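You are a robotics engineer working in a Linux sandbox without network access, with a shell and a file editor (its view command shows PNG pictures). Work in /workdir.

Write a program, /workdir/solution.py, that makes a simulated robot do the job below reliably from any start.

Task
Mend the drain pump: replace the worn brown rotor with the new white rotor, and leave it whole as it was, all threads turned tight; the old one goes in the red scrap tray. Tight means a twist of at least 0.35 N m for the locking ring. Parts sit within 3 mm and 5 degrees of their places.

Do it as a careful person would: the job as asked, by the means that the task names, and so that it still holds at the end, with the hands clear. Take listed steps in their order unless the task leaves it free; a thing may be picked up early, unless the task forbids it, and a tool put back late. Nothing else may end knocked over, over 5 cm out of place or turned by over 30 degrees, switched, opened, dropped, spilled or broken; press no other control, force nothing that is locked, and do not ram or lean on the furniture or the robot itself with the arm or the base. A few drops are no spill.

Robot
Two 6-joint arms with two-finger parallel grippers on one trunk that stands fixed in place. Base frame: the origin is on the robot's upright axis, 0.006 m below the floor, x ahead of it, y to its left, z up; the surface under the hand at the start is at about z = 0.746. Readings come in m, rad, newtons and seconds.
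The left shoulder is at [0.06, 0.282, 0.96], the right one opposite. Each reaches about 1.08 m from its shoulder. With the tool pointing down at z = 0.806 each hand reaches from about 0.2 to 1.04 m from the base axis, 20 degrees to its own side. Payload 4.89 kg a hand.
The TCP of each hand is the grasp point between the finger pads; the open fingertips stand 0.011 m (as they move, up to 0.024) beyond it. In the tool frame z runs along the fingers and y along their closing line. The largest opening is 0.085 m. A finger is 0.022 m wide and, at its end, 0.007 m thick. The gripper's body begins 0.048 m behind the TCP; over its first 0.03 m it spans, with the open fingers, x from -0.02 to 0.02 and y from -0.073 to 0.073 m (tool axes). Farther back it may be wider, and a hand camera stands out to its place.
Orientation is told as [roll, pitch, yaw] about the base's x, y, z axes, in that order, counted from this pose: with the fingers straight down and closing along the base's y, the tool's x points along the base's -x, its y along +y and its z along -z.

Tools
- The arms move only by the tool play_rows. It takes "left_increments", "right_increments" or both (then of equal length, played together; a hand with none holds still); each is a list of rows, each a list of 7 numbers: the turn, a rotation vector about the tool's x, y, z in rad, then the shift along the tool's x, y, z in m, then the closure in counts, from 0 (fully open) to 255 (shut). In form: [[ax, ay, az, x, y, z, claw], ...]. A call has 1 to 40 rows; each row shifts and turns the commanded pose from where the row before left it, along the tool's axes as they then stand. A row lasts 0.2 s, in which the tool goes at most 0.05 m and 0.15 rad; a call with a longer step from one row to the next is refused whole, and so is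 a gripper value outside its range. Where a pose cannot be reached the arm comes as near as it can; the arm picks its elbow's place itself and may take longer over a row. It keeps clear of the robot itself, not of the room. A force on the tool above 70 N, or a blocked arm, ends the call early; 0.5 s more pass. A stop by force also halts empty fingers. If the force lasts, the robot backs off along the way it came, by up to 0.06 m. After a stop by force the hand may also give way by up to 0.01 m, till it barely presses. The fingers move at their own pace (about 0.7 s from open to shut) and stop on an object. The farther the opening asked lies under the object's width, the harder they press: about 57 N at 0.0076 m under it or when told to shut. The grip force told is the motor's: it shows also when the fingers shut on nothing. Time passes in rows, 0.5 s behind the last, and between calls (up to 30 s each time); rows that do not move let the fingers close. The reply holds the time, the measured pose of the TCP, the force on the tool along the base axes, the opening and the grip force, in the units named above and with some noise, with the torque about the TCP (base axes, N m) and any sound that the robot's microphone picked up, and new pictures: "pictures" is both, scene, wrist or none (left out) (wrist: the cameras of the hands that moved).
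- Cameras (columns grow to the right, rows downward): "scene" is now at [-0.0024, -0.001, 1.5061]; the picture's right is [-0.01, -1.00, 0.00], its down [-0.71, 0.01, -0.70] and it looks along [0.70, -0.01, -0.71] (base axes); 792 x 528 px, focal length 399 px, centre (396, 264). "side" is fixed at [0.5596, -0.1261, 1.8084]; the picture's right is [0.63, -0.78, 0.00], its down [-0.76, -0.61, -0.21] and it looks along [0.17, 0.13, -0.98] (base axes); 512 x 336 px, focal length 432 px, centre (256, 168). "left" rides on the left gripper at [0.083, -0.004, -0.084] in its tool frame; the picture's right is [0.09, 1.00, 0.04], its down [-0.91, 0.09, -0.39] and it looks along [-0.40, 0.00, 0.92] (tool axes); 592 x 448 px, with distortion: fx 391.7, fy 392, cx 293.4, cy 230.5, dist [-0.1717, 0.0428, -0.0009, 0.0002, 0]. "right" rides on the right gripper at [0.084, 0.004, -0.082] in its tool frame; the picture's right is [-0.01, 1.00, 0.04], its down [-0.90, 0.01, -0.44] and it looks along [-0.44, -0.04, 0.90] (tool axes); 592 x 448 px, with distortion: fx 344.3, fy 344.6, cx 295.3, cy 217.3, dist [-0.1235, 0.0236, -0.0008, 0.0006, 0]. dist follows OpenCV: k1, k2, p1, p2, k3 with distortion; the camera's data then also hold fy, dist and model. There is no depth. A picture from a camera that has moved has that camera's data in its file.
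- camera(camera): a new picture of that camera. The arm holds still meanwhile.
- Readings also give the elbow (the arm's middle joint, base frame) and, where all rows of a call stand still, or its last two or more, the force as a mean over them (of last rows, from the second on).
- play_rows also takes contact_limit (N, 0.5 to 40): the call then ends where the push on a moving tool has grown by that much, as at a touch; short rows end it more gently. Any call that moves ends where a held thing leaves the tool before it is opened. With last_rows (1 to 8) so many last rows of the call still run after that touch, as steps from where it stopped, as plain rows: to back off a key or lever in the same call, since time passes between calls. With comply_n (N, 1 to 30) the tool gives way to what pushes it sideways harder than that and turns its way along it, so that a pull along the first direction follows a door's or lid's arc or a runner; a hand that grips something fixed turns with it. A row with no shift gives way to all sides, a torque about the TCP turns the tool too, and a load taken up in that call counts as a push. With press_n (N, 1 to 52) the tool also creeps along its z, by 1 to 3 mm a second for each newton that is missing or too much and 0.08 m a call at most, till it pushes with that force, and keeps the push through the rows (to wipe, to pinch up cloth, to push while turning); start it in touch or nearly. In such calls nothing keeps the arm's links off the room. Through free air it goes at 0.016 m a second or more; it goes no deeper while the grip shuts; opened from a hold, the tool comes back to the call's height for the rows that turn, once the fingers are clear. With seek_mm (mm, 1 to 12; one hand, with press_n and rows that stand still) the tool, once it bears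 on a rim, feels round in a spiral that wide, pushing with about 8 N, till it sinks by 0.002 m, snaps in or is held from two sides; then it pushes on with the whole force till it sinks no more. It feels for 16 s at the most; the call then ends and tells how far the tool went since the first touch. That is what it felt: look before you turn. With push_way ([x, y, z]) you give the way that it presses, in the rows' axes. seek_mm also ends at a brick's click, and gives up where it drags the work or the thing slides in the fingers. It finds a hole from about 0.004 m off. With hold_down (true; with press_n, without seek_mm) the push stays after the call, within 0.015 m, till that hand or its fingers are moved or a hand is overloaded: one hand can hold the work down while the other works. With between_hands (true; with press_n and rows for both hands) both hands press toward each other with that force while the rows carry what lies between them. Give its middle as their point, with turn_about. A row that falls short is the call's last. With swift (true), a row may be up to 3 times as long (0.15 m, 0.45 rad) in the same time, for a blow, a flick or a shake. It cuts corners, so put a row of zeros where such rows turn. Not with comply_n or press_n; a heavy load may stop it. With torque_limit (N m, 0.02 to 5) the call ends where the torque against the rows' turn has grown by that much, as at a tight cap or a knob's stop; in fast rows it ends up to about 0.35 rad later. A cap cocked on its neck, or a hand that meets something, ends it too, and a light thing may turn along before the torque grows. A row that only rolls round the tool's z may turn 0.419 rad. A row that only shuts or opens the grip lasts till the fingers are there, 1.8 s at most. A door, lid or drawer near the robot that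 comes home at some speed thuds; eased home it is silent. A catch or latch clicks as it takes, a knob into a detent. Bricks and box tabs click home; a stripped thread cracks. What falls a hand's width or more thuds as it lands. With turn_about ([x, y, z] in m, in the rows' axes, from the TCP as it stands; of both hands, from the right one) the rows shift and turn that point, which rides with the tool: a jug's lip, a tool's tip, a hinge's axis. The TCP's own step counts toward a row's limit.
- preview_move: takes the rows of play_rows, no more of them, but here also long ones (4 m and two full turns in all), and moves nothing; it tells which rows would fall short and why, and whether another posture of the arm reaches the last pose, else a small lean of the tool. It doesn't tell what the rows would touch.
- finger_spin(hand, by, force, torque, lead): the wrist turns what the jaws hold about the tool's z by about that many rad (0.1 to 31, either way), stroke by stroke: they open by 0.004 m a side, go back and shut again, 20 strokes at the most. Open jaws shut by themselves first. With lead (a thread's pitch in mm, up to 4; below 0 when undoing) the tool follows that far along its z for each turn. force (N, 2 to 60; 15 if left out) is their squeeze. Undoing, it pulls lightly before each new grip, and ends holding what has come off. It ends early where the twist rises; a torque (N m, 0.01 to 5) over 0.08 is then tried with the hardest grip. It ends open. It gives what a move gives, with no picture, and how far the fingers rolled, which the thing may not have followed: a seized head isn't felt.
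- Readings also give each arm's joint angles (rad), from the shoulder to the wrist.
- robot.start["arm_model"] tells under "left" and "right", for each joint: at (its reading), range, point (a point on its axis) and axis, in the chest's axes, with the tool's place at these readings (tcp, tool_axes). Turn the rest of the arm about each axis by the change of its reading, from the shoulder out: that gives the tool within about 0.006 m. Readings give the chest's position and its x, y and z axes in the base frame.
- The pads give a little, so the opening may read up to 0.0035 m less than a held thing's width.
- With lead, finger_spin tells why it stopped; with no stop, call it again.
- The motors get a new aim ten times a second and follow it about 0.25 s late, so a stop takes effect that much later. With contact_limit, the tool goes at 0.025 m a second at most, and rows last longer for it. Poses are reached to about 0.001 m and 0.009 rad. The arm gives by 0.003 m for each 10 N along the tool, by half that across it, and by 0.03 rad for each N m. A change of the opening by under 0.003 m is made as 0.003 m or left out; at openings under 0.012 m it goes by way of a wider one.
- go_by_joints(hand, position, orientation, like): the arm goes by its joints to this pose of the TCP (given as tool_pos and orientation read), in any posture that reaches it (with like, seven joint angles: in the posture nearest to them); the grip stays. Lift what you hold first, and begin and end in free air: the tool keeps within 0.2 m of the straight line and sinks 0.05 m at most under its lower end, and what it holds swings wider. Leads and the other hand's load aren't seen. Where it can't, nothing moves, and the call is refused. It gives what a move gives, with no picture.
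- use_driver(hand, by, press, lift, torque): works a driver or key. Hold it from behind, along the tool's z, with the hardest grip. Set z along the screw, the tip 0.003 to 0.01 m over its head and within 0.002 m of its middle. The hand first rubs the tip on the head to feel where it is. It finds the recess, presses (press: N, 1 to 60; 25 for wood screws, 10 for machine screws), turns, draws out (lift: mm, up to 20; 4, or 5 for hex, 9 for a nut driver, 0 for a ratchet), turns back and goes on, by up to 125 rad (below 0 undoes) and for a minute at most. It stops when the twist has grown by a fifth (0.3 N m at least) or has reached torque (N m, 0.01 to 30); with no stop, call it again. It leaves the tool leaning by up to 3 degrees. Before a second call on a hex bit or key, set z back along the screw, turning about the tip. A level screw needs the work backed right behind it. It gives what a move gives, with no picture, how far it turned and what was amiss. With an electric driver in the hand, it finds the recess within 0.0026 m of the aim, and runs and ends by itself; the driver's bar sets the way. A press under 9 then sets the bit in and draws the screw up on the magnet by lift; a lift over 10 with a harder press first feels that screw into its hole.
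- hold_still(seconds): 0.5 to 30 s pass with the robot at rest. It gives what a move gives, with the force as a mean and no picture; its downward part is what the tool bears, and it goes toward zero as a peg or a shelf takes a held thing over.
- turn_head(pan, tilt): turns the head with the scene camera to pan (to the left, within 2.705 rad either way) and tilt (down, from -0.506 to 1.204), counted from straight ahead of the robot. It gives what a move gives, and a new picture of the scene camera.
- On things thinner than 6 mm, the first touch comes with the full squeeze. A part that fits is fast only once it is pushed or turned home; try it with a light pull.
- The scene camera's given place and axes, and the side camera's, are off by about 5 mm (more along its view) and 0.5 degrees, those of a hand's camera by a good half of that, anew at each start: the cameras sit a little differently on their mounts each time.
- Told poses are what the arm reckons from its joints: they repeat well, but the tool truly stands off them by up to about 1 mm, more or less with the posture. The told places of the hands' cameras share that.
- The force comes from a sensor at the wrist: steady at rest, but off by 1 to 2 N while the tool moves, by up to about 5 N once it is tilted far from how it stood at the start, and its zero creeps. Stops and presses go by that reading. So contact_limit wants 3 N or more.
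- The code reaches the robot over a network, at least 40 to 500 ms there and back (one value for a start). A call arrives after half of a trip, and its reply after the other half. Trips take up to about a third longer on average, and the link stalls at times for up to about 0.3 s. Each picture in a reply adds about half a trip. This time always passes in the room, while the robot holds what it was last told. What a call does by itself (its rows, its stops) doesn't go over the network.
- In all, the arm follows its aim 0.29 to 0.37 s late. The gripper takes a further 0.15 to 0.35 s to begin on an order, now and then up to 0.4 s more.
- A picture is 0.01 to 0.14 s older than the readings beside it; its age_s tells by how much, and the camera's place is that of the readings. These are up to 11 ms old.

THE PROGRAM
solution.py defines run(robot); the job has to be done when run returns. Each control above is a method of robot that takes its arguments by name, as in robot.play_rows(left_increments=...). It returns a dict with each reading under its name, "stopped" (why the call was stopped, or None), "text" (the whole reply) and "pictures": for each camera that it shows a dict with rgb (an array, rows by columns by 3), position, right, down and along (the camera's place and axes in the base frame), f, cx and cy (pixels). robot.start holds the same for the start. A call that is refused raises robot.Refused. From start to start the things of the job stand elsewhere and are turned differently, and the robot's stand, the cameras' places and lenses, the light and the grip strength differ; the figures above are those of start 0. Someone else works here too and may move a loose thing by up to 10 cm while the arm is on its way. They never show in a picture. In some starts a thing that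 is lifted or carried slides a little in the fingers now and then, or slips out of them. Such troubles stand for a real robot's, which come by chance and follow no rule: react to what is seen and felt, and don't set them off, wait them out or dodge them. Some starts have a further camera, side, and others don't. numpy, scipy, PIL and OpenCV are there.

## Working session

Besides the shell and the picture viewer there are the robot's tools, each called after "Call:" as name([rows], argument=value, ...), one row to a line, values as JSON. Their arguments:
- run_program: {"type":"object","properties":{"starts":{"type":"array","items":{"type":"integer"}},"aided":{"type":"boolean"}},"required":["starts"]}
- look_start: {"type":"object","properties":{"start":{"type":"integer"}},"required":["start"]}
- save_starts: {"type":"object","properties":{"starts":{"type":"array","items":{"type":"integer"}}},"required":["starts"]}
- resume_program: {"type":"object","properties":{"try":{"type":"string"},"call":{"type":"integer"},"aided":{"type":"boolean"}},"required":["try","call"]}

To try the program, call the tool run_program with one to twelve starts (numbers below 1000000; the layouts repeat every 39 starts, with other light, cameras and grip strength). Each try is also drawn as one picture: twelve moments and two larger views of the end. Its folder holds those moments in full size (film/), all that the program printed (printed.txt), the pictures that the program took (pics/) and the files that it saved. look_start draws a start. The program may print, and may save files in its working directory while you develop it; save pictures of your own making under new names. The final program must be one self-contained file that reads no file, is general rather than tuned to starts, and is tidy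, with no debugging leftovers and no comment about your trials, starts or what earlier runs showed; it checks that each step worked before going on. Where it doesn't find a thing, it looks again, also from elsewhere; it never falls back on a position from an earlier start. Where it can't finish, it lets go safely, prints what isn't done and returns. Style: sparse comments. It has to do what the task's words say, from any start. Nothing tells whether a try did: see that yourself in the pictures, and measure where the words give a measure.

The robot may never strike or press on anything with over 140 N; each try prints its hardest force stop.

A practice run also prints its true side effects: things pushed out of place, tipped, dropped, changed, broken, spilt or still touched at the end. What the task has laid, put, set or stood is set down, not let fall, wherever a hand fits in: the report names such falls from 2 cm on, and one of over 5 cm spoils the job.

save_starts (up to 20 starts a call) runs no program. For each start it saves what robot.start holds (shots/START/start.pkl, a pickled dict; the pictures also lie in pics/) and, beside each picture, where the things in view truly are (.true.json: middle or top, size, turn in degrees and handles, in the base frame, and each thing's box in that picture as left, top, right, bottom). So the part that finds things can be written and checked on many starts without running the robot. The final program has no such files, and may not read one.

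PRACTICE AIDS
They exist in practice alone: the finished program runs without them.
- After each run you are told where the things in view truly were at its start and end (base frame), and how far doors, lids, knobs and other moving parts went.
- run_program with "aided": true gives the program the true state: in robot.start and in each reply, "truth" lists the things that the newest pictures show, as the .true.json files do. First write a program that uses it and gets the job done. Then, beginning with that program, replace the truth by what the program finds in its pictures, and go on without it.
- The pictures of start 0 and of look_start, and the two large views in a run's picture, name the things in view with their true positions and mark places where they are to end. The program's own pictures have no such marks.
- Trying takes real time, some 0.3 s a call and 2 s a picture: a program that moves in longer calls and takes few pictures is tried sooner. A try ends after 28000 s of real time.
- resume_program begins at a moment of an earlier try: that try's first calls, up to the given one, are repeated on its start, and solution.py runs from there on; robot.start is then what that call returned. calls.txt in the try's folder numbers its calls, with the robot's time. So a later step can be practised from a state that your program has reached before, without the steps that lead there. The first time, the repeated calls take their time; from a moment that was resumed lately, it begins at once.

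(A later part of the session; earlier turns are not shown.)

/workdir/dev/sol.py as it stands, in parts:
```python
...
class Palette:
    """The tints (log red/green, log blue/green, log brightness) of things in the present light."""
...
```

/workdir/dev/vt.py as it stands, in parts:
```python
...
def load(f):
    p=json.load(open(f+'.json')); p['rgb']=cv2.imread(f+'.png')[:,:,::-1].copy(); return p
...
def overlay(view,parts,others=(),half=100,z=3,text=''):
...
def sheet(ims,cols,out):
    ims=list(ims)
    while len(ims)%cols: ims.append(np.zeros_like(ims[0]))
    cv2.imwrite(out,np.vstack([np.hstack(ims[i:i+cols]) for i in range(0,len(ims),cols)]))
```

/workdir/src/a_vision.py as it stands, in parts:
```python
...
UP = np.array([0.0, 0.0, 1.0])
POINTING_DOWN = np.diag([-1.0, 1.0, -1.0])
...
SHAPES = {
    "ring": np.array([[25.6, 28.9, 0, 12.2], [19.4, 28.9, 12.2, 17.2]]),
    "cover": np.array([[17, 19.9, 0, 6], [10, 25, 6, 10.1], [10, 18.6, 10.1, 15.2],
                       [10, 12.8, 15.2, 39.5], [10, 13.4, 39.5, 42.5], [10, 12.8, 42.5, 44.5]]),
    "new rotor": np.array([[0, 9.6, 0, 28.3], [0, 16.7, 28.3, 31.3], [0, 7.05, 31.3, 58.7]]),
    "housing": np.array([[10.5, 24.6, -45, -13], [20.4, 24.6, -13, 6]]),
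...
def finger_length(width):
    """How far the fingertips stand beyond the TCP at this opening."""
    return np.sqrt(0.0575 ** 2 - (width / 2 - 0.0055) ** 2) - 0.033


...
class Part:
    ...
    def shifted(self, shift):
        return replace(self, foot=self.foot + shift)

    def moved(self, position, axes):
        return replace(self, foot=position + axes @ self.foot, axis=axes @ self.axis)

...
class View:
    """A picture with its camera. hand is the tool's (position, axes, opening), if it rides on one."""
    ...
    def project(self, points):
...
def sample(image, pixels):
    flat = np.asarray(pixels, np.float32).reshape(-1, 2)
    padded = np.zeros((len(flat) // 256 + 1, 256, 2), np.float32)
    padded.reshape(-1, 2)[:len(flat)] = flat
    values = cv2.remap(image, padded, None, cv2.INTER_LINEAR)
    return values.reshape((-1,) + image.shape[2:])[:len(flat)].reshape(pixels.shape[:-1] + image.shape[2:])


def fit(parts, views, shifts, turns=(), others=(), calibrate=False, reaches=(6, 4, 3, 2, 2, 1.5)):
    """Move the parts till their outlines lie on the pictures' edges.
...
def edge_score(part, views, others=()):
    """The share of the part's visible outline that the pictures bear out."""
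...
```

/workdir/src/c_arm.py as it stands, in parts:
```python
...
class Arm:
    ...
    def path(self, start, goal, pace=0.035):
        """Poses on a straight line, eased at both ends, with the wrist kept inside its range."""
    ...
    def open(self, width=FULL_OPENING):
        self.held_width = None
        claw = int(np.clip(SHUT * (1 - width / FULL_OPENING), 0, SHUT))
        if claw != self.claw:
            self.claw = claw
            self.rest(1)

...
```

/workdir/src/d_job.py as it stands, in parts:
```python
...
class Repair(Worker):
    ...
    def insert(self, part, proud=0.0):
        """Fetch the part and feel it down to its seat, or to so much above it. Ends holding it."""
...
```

```bash
cd /workdir; head -130 runs/011_start0/printed.txt | cut -c1-260
```

```text
[   3.8 c1 v0] arm right rough [ 0.7528 -0.0393  0.838 ]
[   3.8 c1 v0] == find the pump cpu 0.5
[  38.0 c15 v7] survey cover mid [ 0.7587 -0.0413  0.8568] tilt 0.0  ERR [-0.3 -0.3 -1.2] truetilt 0 yaw -44.0 | ring mid [ 0.7589 -0.0416  0.8401] tilt 0.0  ERR [-0.1 -0.6 -1.9] truetilt 0 yaw -44.0 k 1.0652 mount [-4.1  0.5 -2.2  1.1 -2.2 -4.2] yaw -43.0 {'c
[  38.0 c15 v7] == find the new rotor cpu 1.7
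[  50.0 c21 v10] examine new rotor mid [ 0.845  -0.1944  0.7882] tilt 1.4  ERR [ 0.  -0.4 -2.8] truetilt 0 yaw 3.0 best 0.61 of 5 first [0.61, 0.56]
[  50.0 c21 v10] == take off the locking ring cpu 2.6
[  58.9 c25 v12] examine ring mid [ 0.7588 -0.0415  0.8401] tilt 1.0  ERR [-0.2 -0.5 -1.9] truetilt 0 yaw -44.0 best 0.66 of 2 first [0.66, 0.62]
[  62.6 c27 v13] spot [ 0.6604 -0.174   0.7447] local [ 0.0183 -0.164  -0.0884]
[  71.8 c30 v14] confirm best 0.57 of 1 first [0.57]
[  75.3 c32 v15] confirm best 0.48 of 1 first [0.48]
[  78.1 c33 v15] took ring slant 0 tilt 0 roll 2.8 w 0.0611 0.0618 in hand [ 0.1  0.1 22.4] F [-0.37 -2.2   2.12]
[  80.2 c34 v15] spin -0.3 roll 2.506 [ 0.7589 -0.0415  0.8534] F [1.3 0.1 3.1] T [-0.08  0.13 -0.03] 0.0611
[  84.7 c35 v15] spin -5.31 roll -2.812 [ 0.7587 -0.0414  0.8552] F [ 1.2 -0.9  2.8] T [ 0.23  0.1  -0.04] 0.0611
[  90.2 c37 v15] spin 5.61 roll 2.81 [ 0.7587 -0.0408  0.8539] F [-0.4 -0.3 -0.1] T [ 0.03 -0.07  0.01] 0.0752
[  96.2 c40 v15] spin -0.3 roll 2.506 [ 0.7588 -0.0416  0.8544] F [0.7 0.1 0.3] T [-0.03  0.06 -0.04] 0.0617
[ 100.7 c41 v15] spin -5.31 roll -2.798 [ 0.7581 -0.0413  0.8562] F [-0.7  0.1  0.1] T [-0.03 -0.09 -0.02] 0.0617
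[ 106.1 c43 v15] spin 5.6 roll 2.806 [ 0.7581 -0.0414  0.8557] F [-0.4  0.3 -0.1] T [-0.04 -0.06  0.01] 0.0766
[ 110.5 c45 v15] spin -0.3 roll 2.503 [ 0.7583 -0.0416  0.8562] F [0.1 0.2 0.1] T [-0.23 -0.03 -0.01] 0.062
[ 115.0 c46 v15] spin -5.31 roll -2.8 [ 0.7584 -0.0416  0.8579] F [ 1.   1.1 -0.1] T [-0.33  0.04 -0.02] 0.062
[ 120.3 c48 v15] spin 5.61 roll 2.808 [ 0.7584 -0.0418  0.858 ] F [0.4 0.1 0.5] T [0.   0.06 0.  ] 0.0759
[ 124.8 c50 v15] spin -0.3 roll 2.504 [ 0.7585 -0.042   0.8583] F [0.1 0.  0.8] T [-0.03  0.01 -0.02] 0.0617
[ 129.3 c51 v15] spin -5.31 roll -2.808 [ 0.7584 -0.0415  0.859 ] F [-0.4  0.5  0.1] T [-0.06 -0.06  0.  ] 0.0617
[ 131.0 c52 v15] feel False 4.0 [ 0.7586 -0.0415  0.8633] F [ 0.   0.4 -0.3]
[ 135.6 c55 v16] hold ring mid [ 0.758  -0.0414  0.9014] tilt 0.8  ERR [-1.  -0.4 -3.6] truetilt 0 yaw 162.0 in hand [-0.6 -0.2 23.1] [0.7 0.2] best 0.54 of 1 first [0.54]
[ 141.8 c57 v17] hold ring mid [ 0.6608 -0.1736  0.7787] tilt 0.3  ERR [-1.2  0.4 -2.3] truetilt 1 yaw 147.0 in hand [-0.5 -0.2 22.4] [ 1. -0.] best 0.52 of 1 first [0.52]
[ 145.4 c59 v17] feel False -19.9 [ 0.6603 -0.1739  0.7722] F [-0.5  0.3  0.4]
[ 147.8 c60 v17]    ! stopped in row 8 (right hand): the force on the tool changed by as much as was asked
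[ 147.8 c60 v17] feel True -26.0 [ 0.6607 -0.174   0.7667] F [-0.3 -0.1  1.2]
[ 147.8 c60 v17] let go ring [ 0.6607 -0.1739  0.7443] F [-0.3 -0.1  1.2]
[ 167.4 c68 v19] examine ring mid [ 0.6611 -0.1743  0.7541] tilt 0.0  ERR [-0.9 -0.3 -1.9] truetilt 0 yaw 147.0 best 0.58 of 2 first [0.58, 0.58]
[ 167.4 c68 v19] == take off the cover cpu 3.5
[ 176.9 c72 v21] examine cover mid [ 0.7583 -0.0418  0.8576] tilt 0.0  ERR [-0.7 -0.8 -0.4] truetilt 0 yaw -43.0 best 0.46 of 27 first [0.46, 0.45]
[ 184.5 c74 v22] spot [ 0.5598 -0.0792  0.7447] local [-0.1196 -0.1628 -0.0884]
[ 188.3 c76 v23] confirm best 0.43 of 1 first [0.43]
[ 195.1 c80 v24] confirm best 0.38 of 1 first [0.38]
[ 198.0 c81 v24] took cover slant 0 tilt 0 roll 0.07 w 0.0277 0.0277 in hand [-0.3 -0.6 44.9] F [0.05 0.06 0.52]
[ 199.7 c83 v25] hold cover mid [ 0.7604 -0.0408  0.8687] tilt 2.6  ERR [ 2.4  0.2 -7.3] truetilt 0 yaw -43.0 in hand [-4.  -0.2 51.2] [2.8 0.1] best 0.4 of 21 first [0.37, 0.36]
[ 205.9 c84 v25]    ! stopped in row 19 (right hand): the force on the tool passed its limit at 111 N (the readings are from after the stop)
While trying to take off the cover: stopped in row 19 (right hand): the force on the tool passed its limit at 111 N (the readings are from after the stop); the commanded pose is now the measured one.
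[ 210.9 c87 v26] spot [ 0.5048 -0.1792  0.7447] local [-0.0917 -0.2734 -0.0884]
[ 210.9 c88 v27] hold cover mid [ 0.5656 -0.1762  0.9738] tilt 24.2  ERR [ 4.6  0.8 -6.2] truetilt 30 yaw -50.0 in hand [-15.7   0.1  46.8] [23.9  0.1] best 0.36 of 21 first [0.1, 0.35]
[ 216.6 c90 v28] hold cover mid [ 0.5058 -0.1779  0.7931] tilt 1.0  ERR [ 0.8  0.1 -7.9] truetilt 6 yaw -47.0 in hand [-15.8  -0.3  46.4] [24.6  0.2] best 0.4 of 21 first [0.4, 0.37]
[ 221.3 c92 v28] feel False -18.9 [ 0.5102 -0.178   0.7997] F [ 0.  -1.   0.3]
[ 224.4 c93 v28]    ! stopped in row 11 (right hand): the force on the tool changed by as much as was asked
[ 224.4 c93 v28] feel True -26.0 [ 0.5102 -0.1782  0.7896] F [-0.2 -0.7  0.5]
[ 224.4 c93 v28] let go cover [ 0.5046 -0.1794  0.741 ] F [-0.2 -0.7  0.5]
[ 238.4 c101 v30] examine cover mid [ 0.5035 -0.1791  0.769 ] tilt 0.0  ERR [-0.5 -0.1 -1. ] truetilt 0 yaw -46.0 best 0.43 of 27 first [0.43, 0.43]
[ 238.4 c101 v30] == put the worn rotor in the scrap tray cpu 17.4
[ 247.7 c103 v31] tray [0.4995 0.0819 0.7717] [0.1164 0.1171 0.028 ] [0.49, 0.077, 0.772]
[ 263.1 c111 v35] examine old rotor NONE best 0.23 of 24 first [0.12, 0.11]
[ 275.9 c115 v37] examine old rotor NONE best 0.26 of 25 first [0.21, 0.14]
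[ 288.3 c119 v39] examine old rotor NONE best 0.13 of 24 first [0.1, 0.11]
[ 304.2 c125 v42] examine old rotor NONE best 0.11 of 14 first [0.06, 0.07]
[ 330.4 c135 v47] examine old rotor NONE best 0 of 0 first []
[ 353.9 c145 v52] examine old rotor NONE best 0.06 of 9 first [0.06, 0.06]
[ 364.2 c149 v54] examine old rotor NONE best 0.05 of 7 first [0.03, 0.05]
[ 374.2 c153 v56] examine old rotor NONE best 0 of 0 first []
[ 388.4 c159 v59] examine old rotor NONE best 0.15 of 24 first [0.06, 0.06]
[ 400.5 c163 v61] examine old rotor NONE best 0.12 of 24 first [0.07, 0.06]
[ 418.3 c169 v64] examine old rotor NONE best 0.22 of 23 first [0.14, 0.16]
[ 438.0 c175 v67] examine old rotor NONE best 0.08 of 8 first [0.04, 0.03]
[ 449.1 c179 v69] examine old rotor NONE best 0.06 of 8 first [0.04, 0.03]
[ 467.7 c185 v72] examine old rotor NONE best 0.18 of 23 first [0.09, 0.09]
[ 486.9 c191 v75] examine old rotor NONE best 0.16 of 27 first [0.13, 0.13]
[ 499.1 c195 v77] examine old rotor NONE best 0.26 of 23 first [0.15, 0.15]
[ 510.6 c199 v79] examine old rotor NONE best 0.13 of 17 first [0.08, 0.08]
While trying to put the worn rotor in the scrap tray: the old rotor is nowhere to be seen.
[ 516.2 c201 v80] tray [0.4894 0.0764 0.7717] [0.1386 0.1162 0.028 ] [0.49, 0.077, 0.772]
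[ 528.2 c207 v83] examine old rotor NONE best 0.26 of 25 first [0.14, 0.24]
[ 540.4 c211 v85] examine old rotor NONE best 0.27 of 24 first [0.23, 0.24]
[ 552.9 c215 v87] examine old rotor NONE best 0.08 of 4 first [0.08, 0.04]
[ 575.7 c225 v92] examine old rotor NONE best 0.11 of 12 first [0.07, 0.06]
[ 590.0 c231 v95] examine old rotor NONE best 0 of 0 first []
[ 618.0 c243 v101] examine old rotor NONE best 0.1 of 24 first [0.1, 0.08]
[ 630.0 c247 v103] examine old rotor NONE best 0.1 of 24 first [0.06, 0.05]
[ 642.0 c251 v105] examine old rotor NONE best 0.2 of 24 first [0.04, 0.06]
[ 659.9 c257 v108] examine old rotor NONE best 0.06 of 6 first [0.04, 0.05]
[ 670.0 c261 v110] examine old rotor NONE best 0.09 of 9 first [0.04, 0.09]
[ 679.9 c265 v112] examine old rotor NONE best 0.1 of 8 first [0.06, 0.05]
[ 706.5 c273 v116] examine old rotor NONE best 0.13 of 19 first [0.07, 0.09]
[ 726.1 c279 v119] examine old rotor NONE best 0.08 of 9 first [0.02, 0.05]
[ 737.2 c283 v121] examine old rotor NONE best 0.06 of 8 first [0.04, 0.06]
While trying to put the worn rotor in the scrap tray: the old rotor is nowhere to be seen.
[ 750.4 c287 v123] tray [0.4891 0.0764 0.7717] [0.1395 0.1163 0.028 ] [0.49, 0.077, 0.772]
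[ 762.7 c293 v126] examine old rotor NONE best 0.24 of 25 first [0.11, 0.09]
[ 774.9 c297 v128] examine old rotor NONE best 0.25 of 24 first [0.12, 0.24]
[ 786.7 c301 v130] examine old rotor NONE best 0.2 of 24 first [0.15, 0.11]
[ 810.6 c311 v135] examine old rotor NONE best 0.11 of 12 first [0.09, 0.08]
[ 825.6 c317 v138] examine old rotor NONE best 0 of 0 first []
[ 853.2 c329 v144] examine old rotor NONE best 0.09 of 24 first [0.05, 0.05]
[ 865.7 c333 v146] examine old rotor NONE best 0.09 of 24 first [0.06, 0.04]
[ 884.3 c339 v149] examine old rotor NONE best 0.08 of 11 first [0.05, 0.06]
[ 894.8 c343 v151] examine old rotor NONE best 0.05 of 10 first [0.04, 0.03]
[ 904.9 c347 v153] examine old rotor NONE best 0.11 of 8 first [0.07, 0.05]
[ 932.2 c355 v157] examine old rotor NONE best 0.15 of 20 first [0.1, 0.09]
[ 951.9 c361 v160] examine old rotor NONE best 0.06 of 8 first [0.03, 0.04]
[ 962.7 c365 v162] examine old rotor NONE best 0.07 of 8 first [0.04, 0.04]
While trying to put the worn rotor in the scrap tray: the old rotor is nowhere to be seen.
[ 975.8 c369 v164] tray [0.489  0.0764 0.7717] [0.1396 0.1163 0.028 ] [0.49, 0.077, 0.772]
[ 988.0 c375 v167] examine old rotor NONE best 0.25 of 24 first [0.25, 0.12]
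[1000.0 c379 v169] examine old rotor NONE best 0.25 of 25 first [0.11, 0.09]
[1012.0 c383 v171] examine old rotor NONE best 0.27 of 24 first [0.16, 0.14]
[1027.3 c389 v174] examine old rotor NONE best 0.25 of 25 first [0.13, 0.14]
[1048.6 c397 v178] examine old rotor NONE best 0.1 of 11 first [0.1, 0.09]
[1063.3 c403 v181] examine old rotor NONE best 0 of 0 first []
[1090.8 c415 v187] examine old rotor NONE best 0.1 of 24 first [0.04, 0.06]
[1102.8 c419 v189] examine old rotor NONE best 0.08 of 24 first [0.07, 0.04]
[1121.0 c425 v192] examine old rotor NONE best 0.07 of 9 first [0.04, 0.05]
[1131.2 c429 v194] examine old rotor NONE best 0.02 of 5 first [0.02, 0.02]
[1140.7 c433 v196] examine old rotor NONE best 0.07 of 8 first [0.04, 0.06]
[1167.7 c441 v200] examine old rotor NONE best 0.15 of 20 first [0.06, 0.09]
[1188.1 c447 v203] examine old rotor NONE best 0.07 of 8 first [0.03, 0.05]
[1198.6 c451 v205] examine old rotor NONE best 0.07 of 9 first [0.03, 0.05]
While trying to put the worn rotor in the scrap tray: the old rotor is nowhere to be seen.
[1212.4 c455 v207] tray [0.4888 0.0764 0.7717] [0.1395 0.116  0.028 ] [0.49, 0.077, 0.772]
[1224.7 c461 v210] examine old rotor NONE best 0.24 of 24 first [0.14, 0.12]
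[1237.4 c465 v212] examine old rotor NONE best 0.26 of 24 first [0.12, 0.11]
[1249.9 c469 v214] examine old rotor NONE best 0.24 of 24 first [0.19, 0.16]
[1274.3 c479 v219] examine old rotor NONE best 0.05 of 3 first [0.05, 0.05]
[1288.5 c485 v222] examine old rotor NONE best 0 of 0 first []
[1316.2 c497 v228] examine old rotor NONE best 0.12 of 24 first [0.06, 0.06]
[1329.1 c501 v230] examine old rotor NONE best 0.09 of 24 first [0.07, 0.06]
[1347.0 c507 v233] examine old rotor NONE best 0.05 of 7 first [0.05, 0.05]
[1356.6 c511 v235] examine old rotor NONE best 0.09 of 8 first [0.06, 0.05]
[1366.2 c515 v237] examine old rotor NONE best 0.09 of 8 first [0.02, 0.03]
[1393.0 c523 v241] examine old rotor NONE best 0.14 of 18 first [0.06, 0.07]
[1412.7 c529 v244] examine old rotor NONE best 0.06 of 8 first [0.04, 0.04]
[1423.7 c533 v246] examine old rotor NONE best 0.08 of 8 first [0.05, 0.03]
While trying to put the worn rotor in the scrap tray: the old rotor is nowhere to be seen.
[1437.0 c537 v248] tray [0.4888 0.0765 0.7717] [0.1392 0.1163 0.028 ] [0.49, 0.077, 0.772]
```

View /workdir/runs/011_start0/film.png

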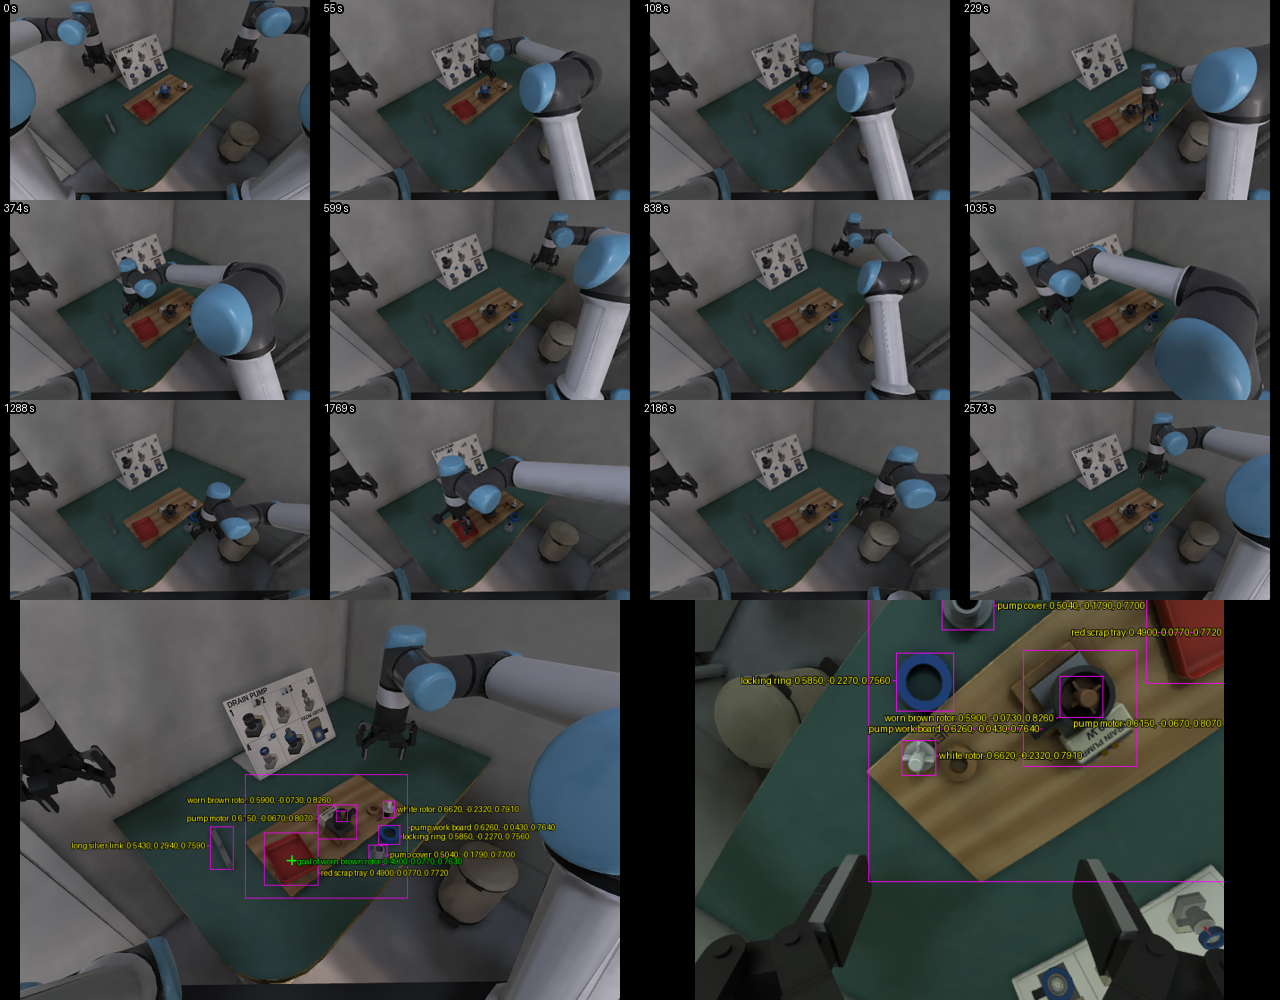

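```bash
cd /workdir && cat >> dev/vt.py <<'E'
TN = {'ring': 'locking ring', 'cover': 'pump cover', 'old rotor': 'worn brown rotor', 'new rotor': 'white rotor'}
_c={}
def rv(run,n,mount=None):
    import glob
    run=glob.glob(f'/workdir/runs/{run}*')[0]
    d=pickle.load(open(f'{run}/v{n:03d}.pkl','rb')); p=dict(d['pic']); p['rgb']=cv2.imdecode(p['rgb'],1)
    if run not in _c:
        e=pickle.load(open(sorted(glob.glob(f'{run}/v*.pkl'))[0],'rb')); q=dict(e['pic']); q['rgb']=cv2.imdecode(q['rgb'],1); _c[run]=View(q,e['hand']).cast
    v=View(p,d['hand'],d['mount'] if mount is None else mount,d.get('cast',_c[run])); v.d=d; v.hand=d['hand']; v.raw=p['rgb']
    return v
def believed(v,name):
    s=v.d['state']
    if s['held'] and s['held'][0]==name: return Part(*s['held'],s['scale']).moved(*v.hand[:2])
    return Part(name,*s['parts'][name],s['scale'])
def true_part(v,name,k):
    t=v.d['truth'][TN[name]]
    return Part(name,np.array(t['centre'])-UP*SHAPES[name][-1,3]*k/2,UP,k)
def pal(v):
    p=Palette(); p.tints=v.d['state']['tints']; return p
E
cat > tmp/t4.py <<'E'
import sys; sys.path.insert(0,'dev')
from vt import *
ims=[]
for n in (20,21,24,25,29,30):
    v=rv('011',n); p=true_part(v,'cover',0.001065).shifted(-0.0015*UP)
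    p,=fit([p],[v],0.001*np.eye(3))
    ims.append(overlay(v,[p],half=120,z=2.5,text=f"{n} {edge_score(p,[v]):.2f}"))
sheet(ims,3,'tmp/a3.png')
E
python3 tmp/t4.py; cd runs/011_start0; rm -f v[1-4]??.pkl; du -sh .; df -h /workdir | tail -1
```

```text
209M	.
/dev/vda        252G  2.0G   80G   3% /
```

View /workdir/tmp/a3.png

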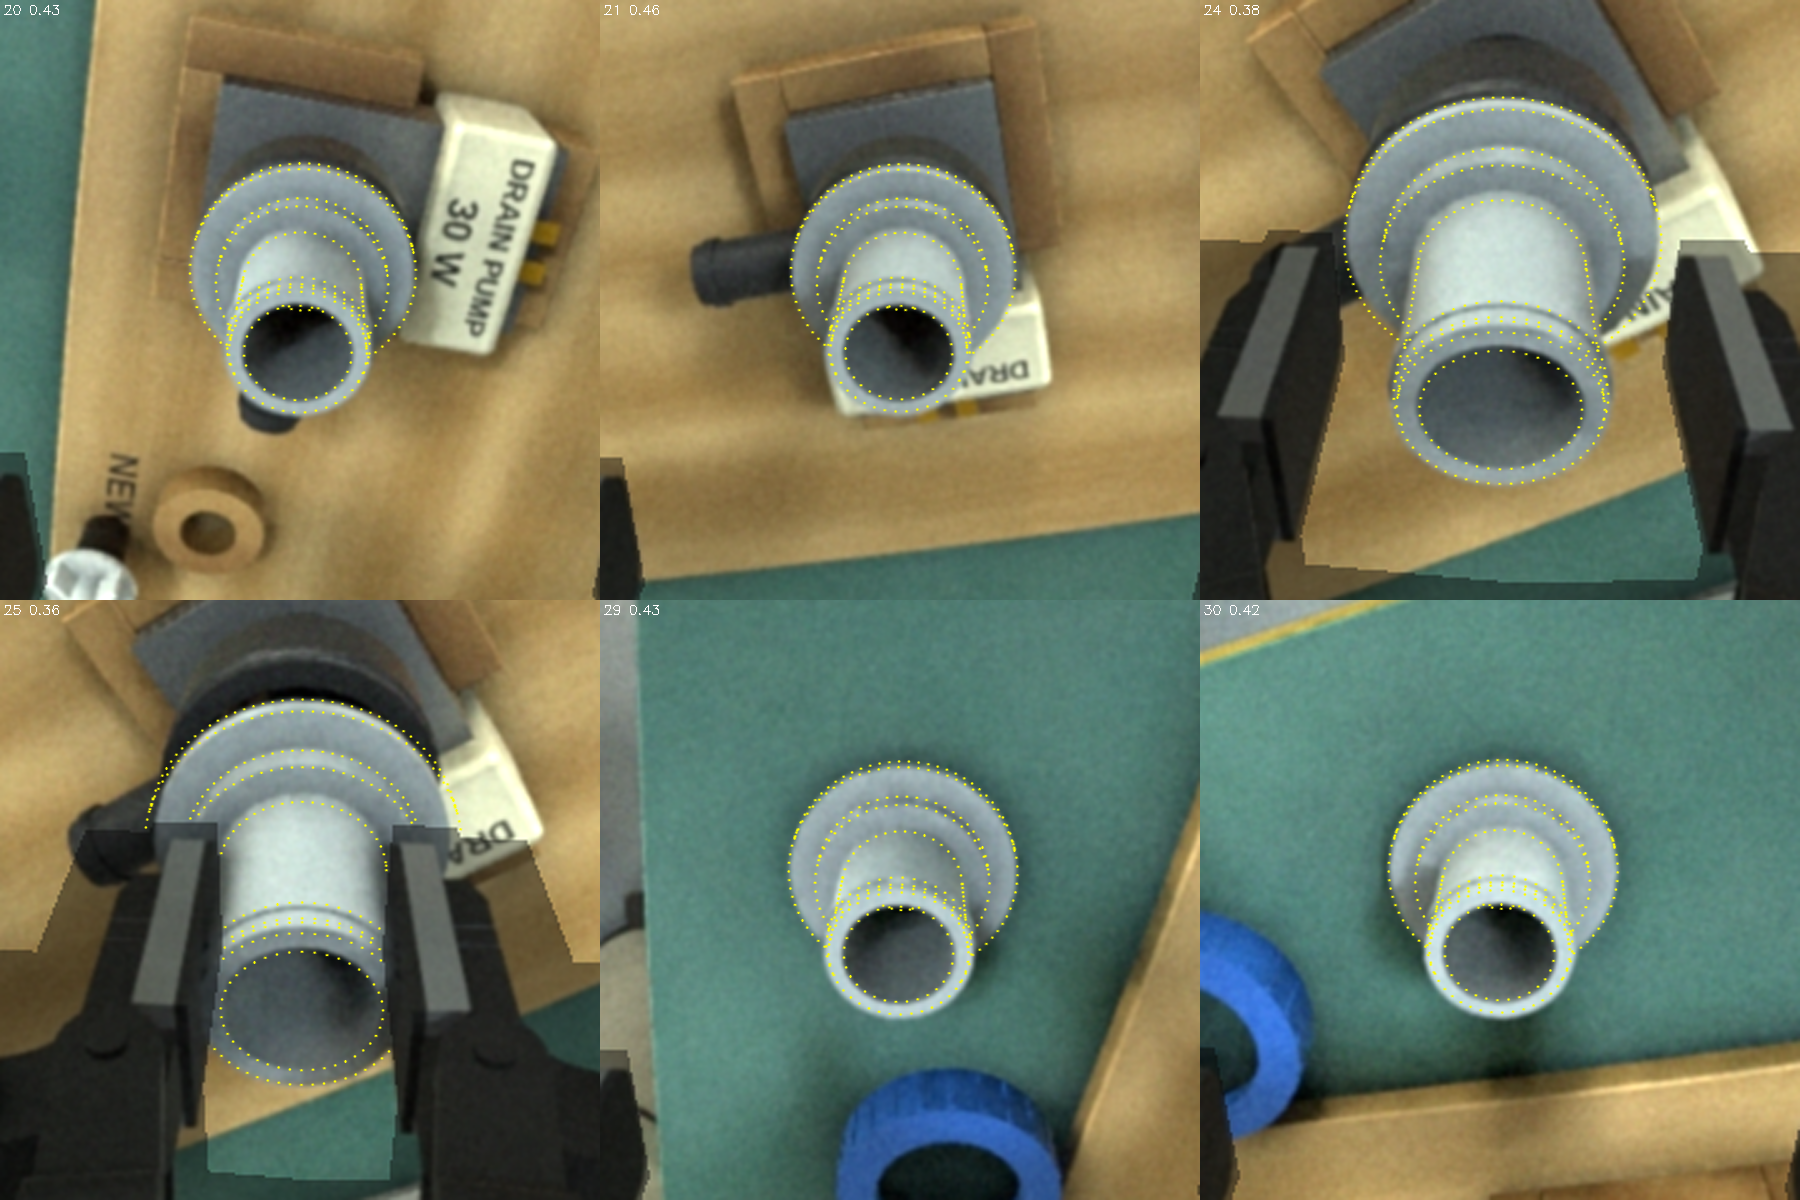

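```bash
cd /workdir && cat > tmp/t5.py <<'E'
import sys; sys.path.insert(0,'dev')
from vt import *
ims=[]
for n in (20,25):
    v=rv('011',n); P,R,w=v.hand; tip=finger_length(w)
    for sg in (-1,1):
        q=v.project(P+np.array([(0.011,sg*(w/2+y),tip-z) for y,z in ((0.0012,0),(0.007,0),(0.007,0.0375),(0.0012,0.0375))])@R.T)
        c=q.mean(0).round().astype(int); z=6; h=(40,65)
        im=cv2.resize((v.raw[c[1]-h[1]:c[1]+h[1],c[0]-h[0]:c[0]+h[0],::-1]*2.0).clip(0,255).astype(np.uint8),None,fx=z,fy=z,interpolation=cv2.INTER_CUBIC)
        cv2.polylines(im,[((q-c+h+0.5)*z-0.5).round().astype(np.int32)],True,(0,255,255),1); ims.append(im)
sheet(ims,4,'tmp/a4.png')
E
python3 tmp/t5.py
```

```text
(no output)
```

View /workdir/tmp/a4.png

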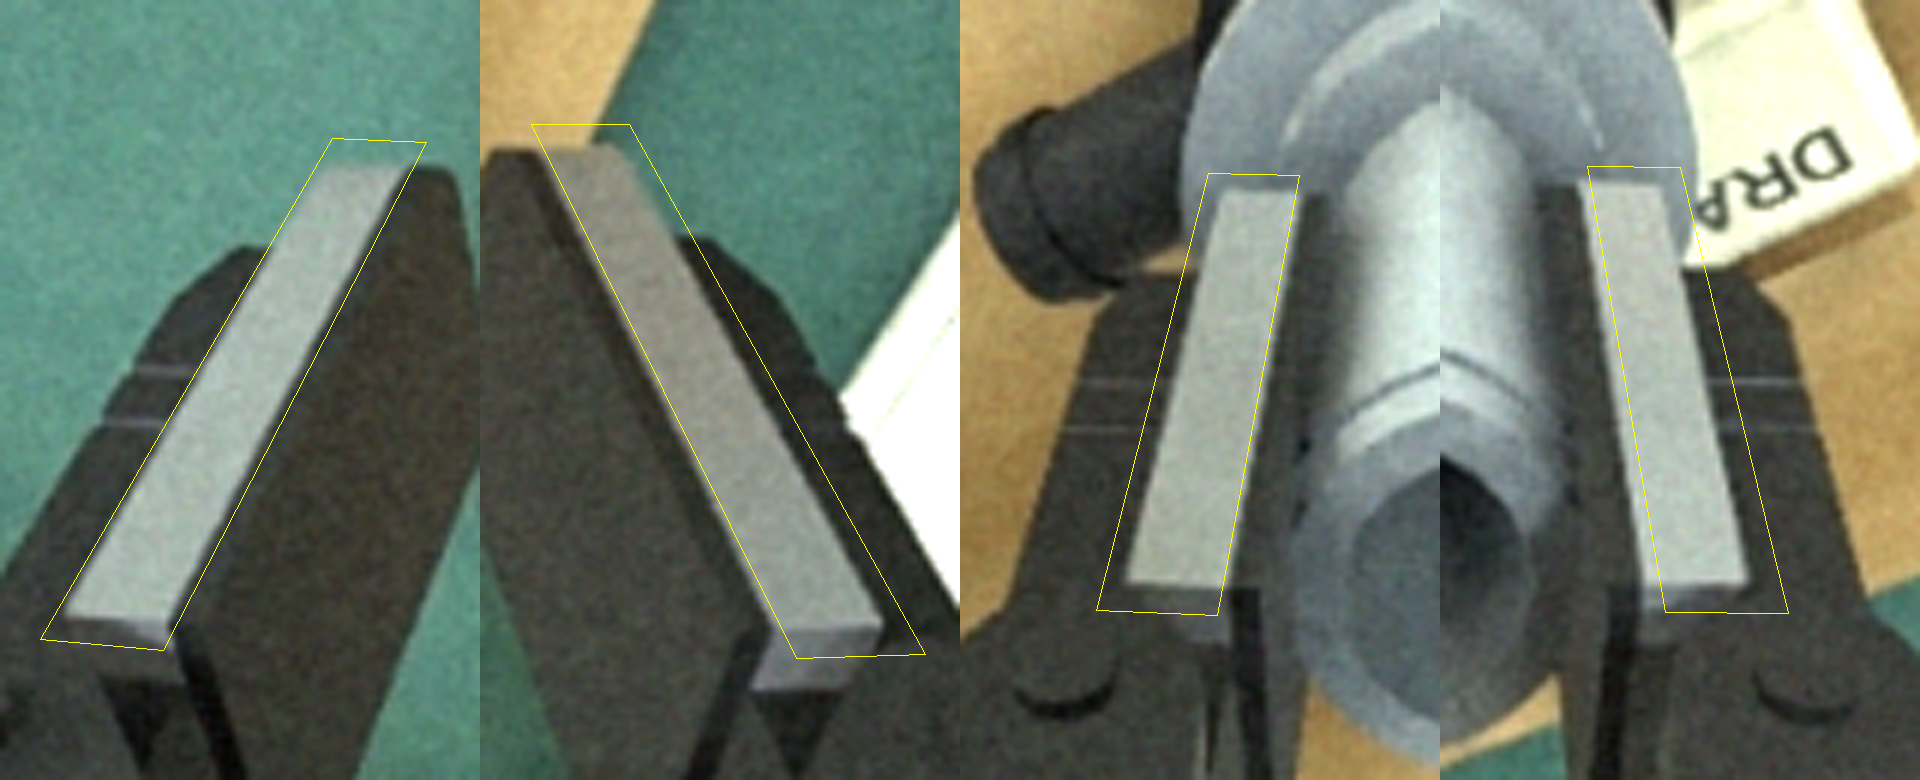

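```bash
cd /workdir && cat > tmp/t6.py <<'E'
import sys; sys.path.insert(0,'dev')
from vt import *
import os
from scipy.optimize import minimize
def marks(w,y0=0.0012,y1=0.0062,ys=0,xb=-0.011):
    tip=finger_length(w); m=[]
    for z in tip-np.linspace(0.005,0.033,12):
        m+=[(0.011,w/2+y0,z,0,1,0),(xb,w/2+ys,z,-1,-0.5,0)]
    for z in tip-np.linspace(0.012,0.033,12): m+=[(0.011,w/2+y1,z,0,-1,0)]
    for x in np.linspace(-0.008,0.008,12): m+=[(x,w/2+ys,tip,0,-1,1)]
    m=np.array(m); return np.vstack([m,m*[1,-1,1,1,-1,1]])
def score(v,img,m,shifts,d):
    P,R,w=v.hand
    a,b=(sample(img,v.project(P+(m[:,:3]+s*d*m[:,3:]-shifts[:,None])@R.T)) for s in(1,-1))
    return np.clip((a-b)/(a+b+1),-1,0.3).mean(1)
def padshift(v,img,m):
    sh=np.zeros(3)
    for step,d in((0.001,0.001),(0.0002,0.0003)):
        S=sh+step*(np.indices((19,)*3).reshape(3,-1).T-9); sc=score(v,img,m,S,d); sh=S[sc.argmax()]
    return sh,sc.max()
if __name__=='__main__':
  out=[];V=[]
  for s in sorted(map(int,os.listdir('shots'))):
    d=pickle.load(open(f'shots/{s}/start.pkl','rb'))
    for cam in ('right','left'):
        v=View(d['pictures'][cam]); v.hand=(np.array(d[cam+'_tool_pos']),Rotation.from_euler('xyz',d[cam+'_orientation']).as_matrix()@POINTING_DOWN,d[cam+'_width'])
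        sh,sc=padshift(v,v.rgb.mean(2),marks(v.hand[2])); out.append([*sh*1000,sc,v.hand[2]])
        g=minimize(lambda p:-score(v,v.rgb.mean(2),marks(v.hand[2],0.0012,0.0062+p[3]*1e-3,p[4]*1e-3),(sh+p[:3]*1e-3)[None],0.0003)[0],np.zeros(5),method='Nelder-Mead',options=dict(initial_simplex=np.vstack([np.zeros(5),np.eye(5)*.4]),maxiter=150)).x if s<12 else np.full(5,np.nan)
        out[-1]+=list(g)
  out=np.array(out); print(out[:24].round(2)); print(np.nanmean(out,0),np.nanstd(out,0),np.nanmin(out,0),np.nanmax(out,0),sep='\n')
E
python3 tmp/t6.py
```

```text
[[ 0.6  -4.   -3.8   0.26  0.09  0.15 -0.04  0.07  0.3  -0.08]
 [-1.    1.6   3.2   0.25  0.09  0.16 -0.07 -0.21  0.38  0.02]
 [-2.4  -1.2   2.8   0.24  0.09  0.09 -0.12 -0.12  0.17  0.05]
 [-1.6  -1.4   0.2   0.27  0.09  0.09 -0.02  0.14  0.25 -0.1 ]
 [-3.6   1.4   2.2   0.26  0.09  0.17  0.05 -0.35  0.21 -0.06]
 [ 1.4  -2.6  -0.4   0.28  0.09  0.12 -0.11  0.03  0.21 -0.07]
 [ 2.   -1.   -2.6   0.25  0.09  0.22  0.07 -0.24  0.45  0.03]
 [-3.6   2.8  -1.4   0.27  0.09  0.32  0.05 -0.2   0.38  0.05]
 [-1.    3.4   3.    0.26  0.09  0.01  0.13  0.01  0.15 -0.14]
 [-0.2   1.2  -3.2   0.26  0.09  0.07 -0.    0.14  0.26 -0.07]
 [ 1.6   2.6   2.2   0.28  0.09  0.14  0.08  0.09  0.29 -0.1 ]
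 [-3.    2.4   3.    0.27  0.09  0.3   0.01 -0.16  0.34 -0.03]
 [-0.6  -0.8  -1.2   0.26  0.09  0.04 -0.1   0.28  0.17 -0.12]
 [-1.2   2.4  -0.2   0.25  0.09  0.2  -0.06  0.14  0.38 -0.04]
 [ 1.2   2.    5.4   0.25  0.09  0.22  0.02 -0.29  0.29 -0.04]
 [ 0.6   1.4  -3.4   0.28  0.09  0.18 -0.06  0.21  0.23 -0.1 ]
 [ 0.6   0.4   4.4   0.27  0.09  0.03 -0.03  0.11  0.23 -0.13]
 [ 2.    2.2  -5.2   0.26  0.09  0.3   0.05 -0.24  0.3   0.02]
 [-0.2  -2.6  -0.4   0.22  0.09  0.27  0.08  0.11  0.46 -0.  ]
 [ 1.8  -5.2  -0.6   0.25  0.09  0.22 -0.09 -0.07  0.37  0.05]
 [-3.4   1.2   2.    0.26  0.09  0.29 -0.02  0.04  0.39 -0.05]
 [-2.8   1.6   1.6   0.28  0.09  0.08  0.   -0.04  0.28 -0.01]
 [-0.2  -1.2  -0.4   0.25  0.09  0.02  0.01  0.25  0.1  -0.13]
 [-2.4   0.8  -2.    0.26  0.09  0.11 -0.12  0.04  0.32 -0.02]]
[-0.6417  0.1367  0.5233  0.2579  0.0852  0.1591 -0.0126 -0.0104  0.2883 -0.0449]
[2.0739 1.7299 3.0897 0.0194 0.0001 0.0938 0.0683 0.1759 0.0917 0.0592]
[-5.     -5.2    -6.4     0.2094  0.085   0.0118 -0.1202 -0.35    0.1033 -0.139 ]
[4.6    4.6    8.8    0.2955 0.0853 0.3219 0.127  0.2848 0.4599 0.0524]
```

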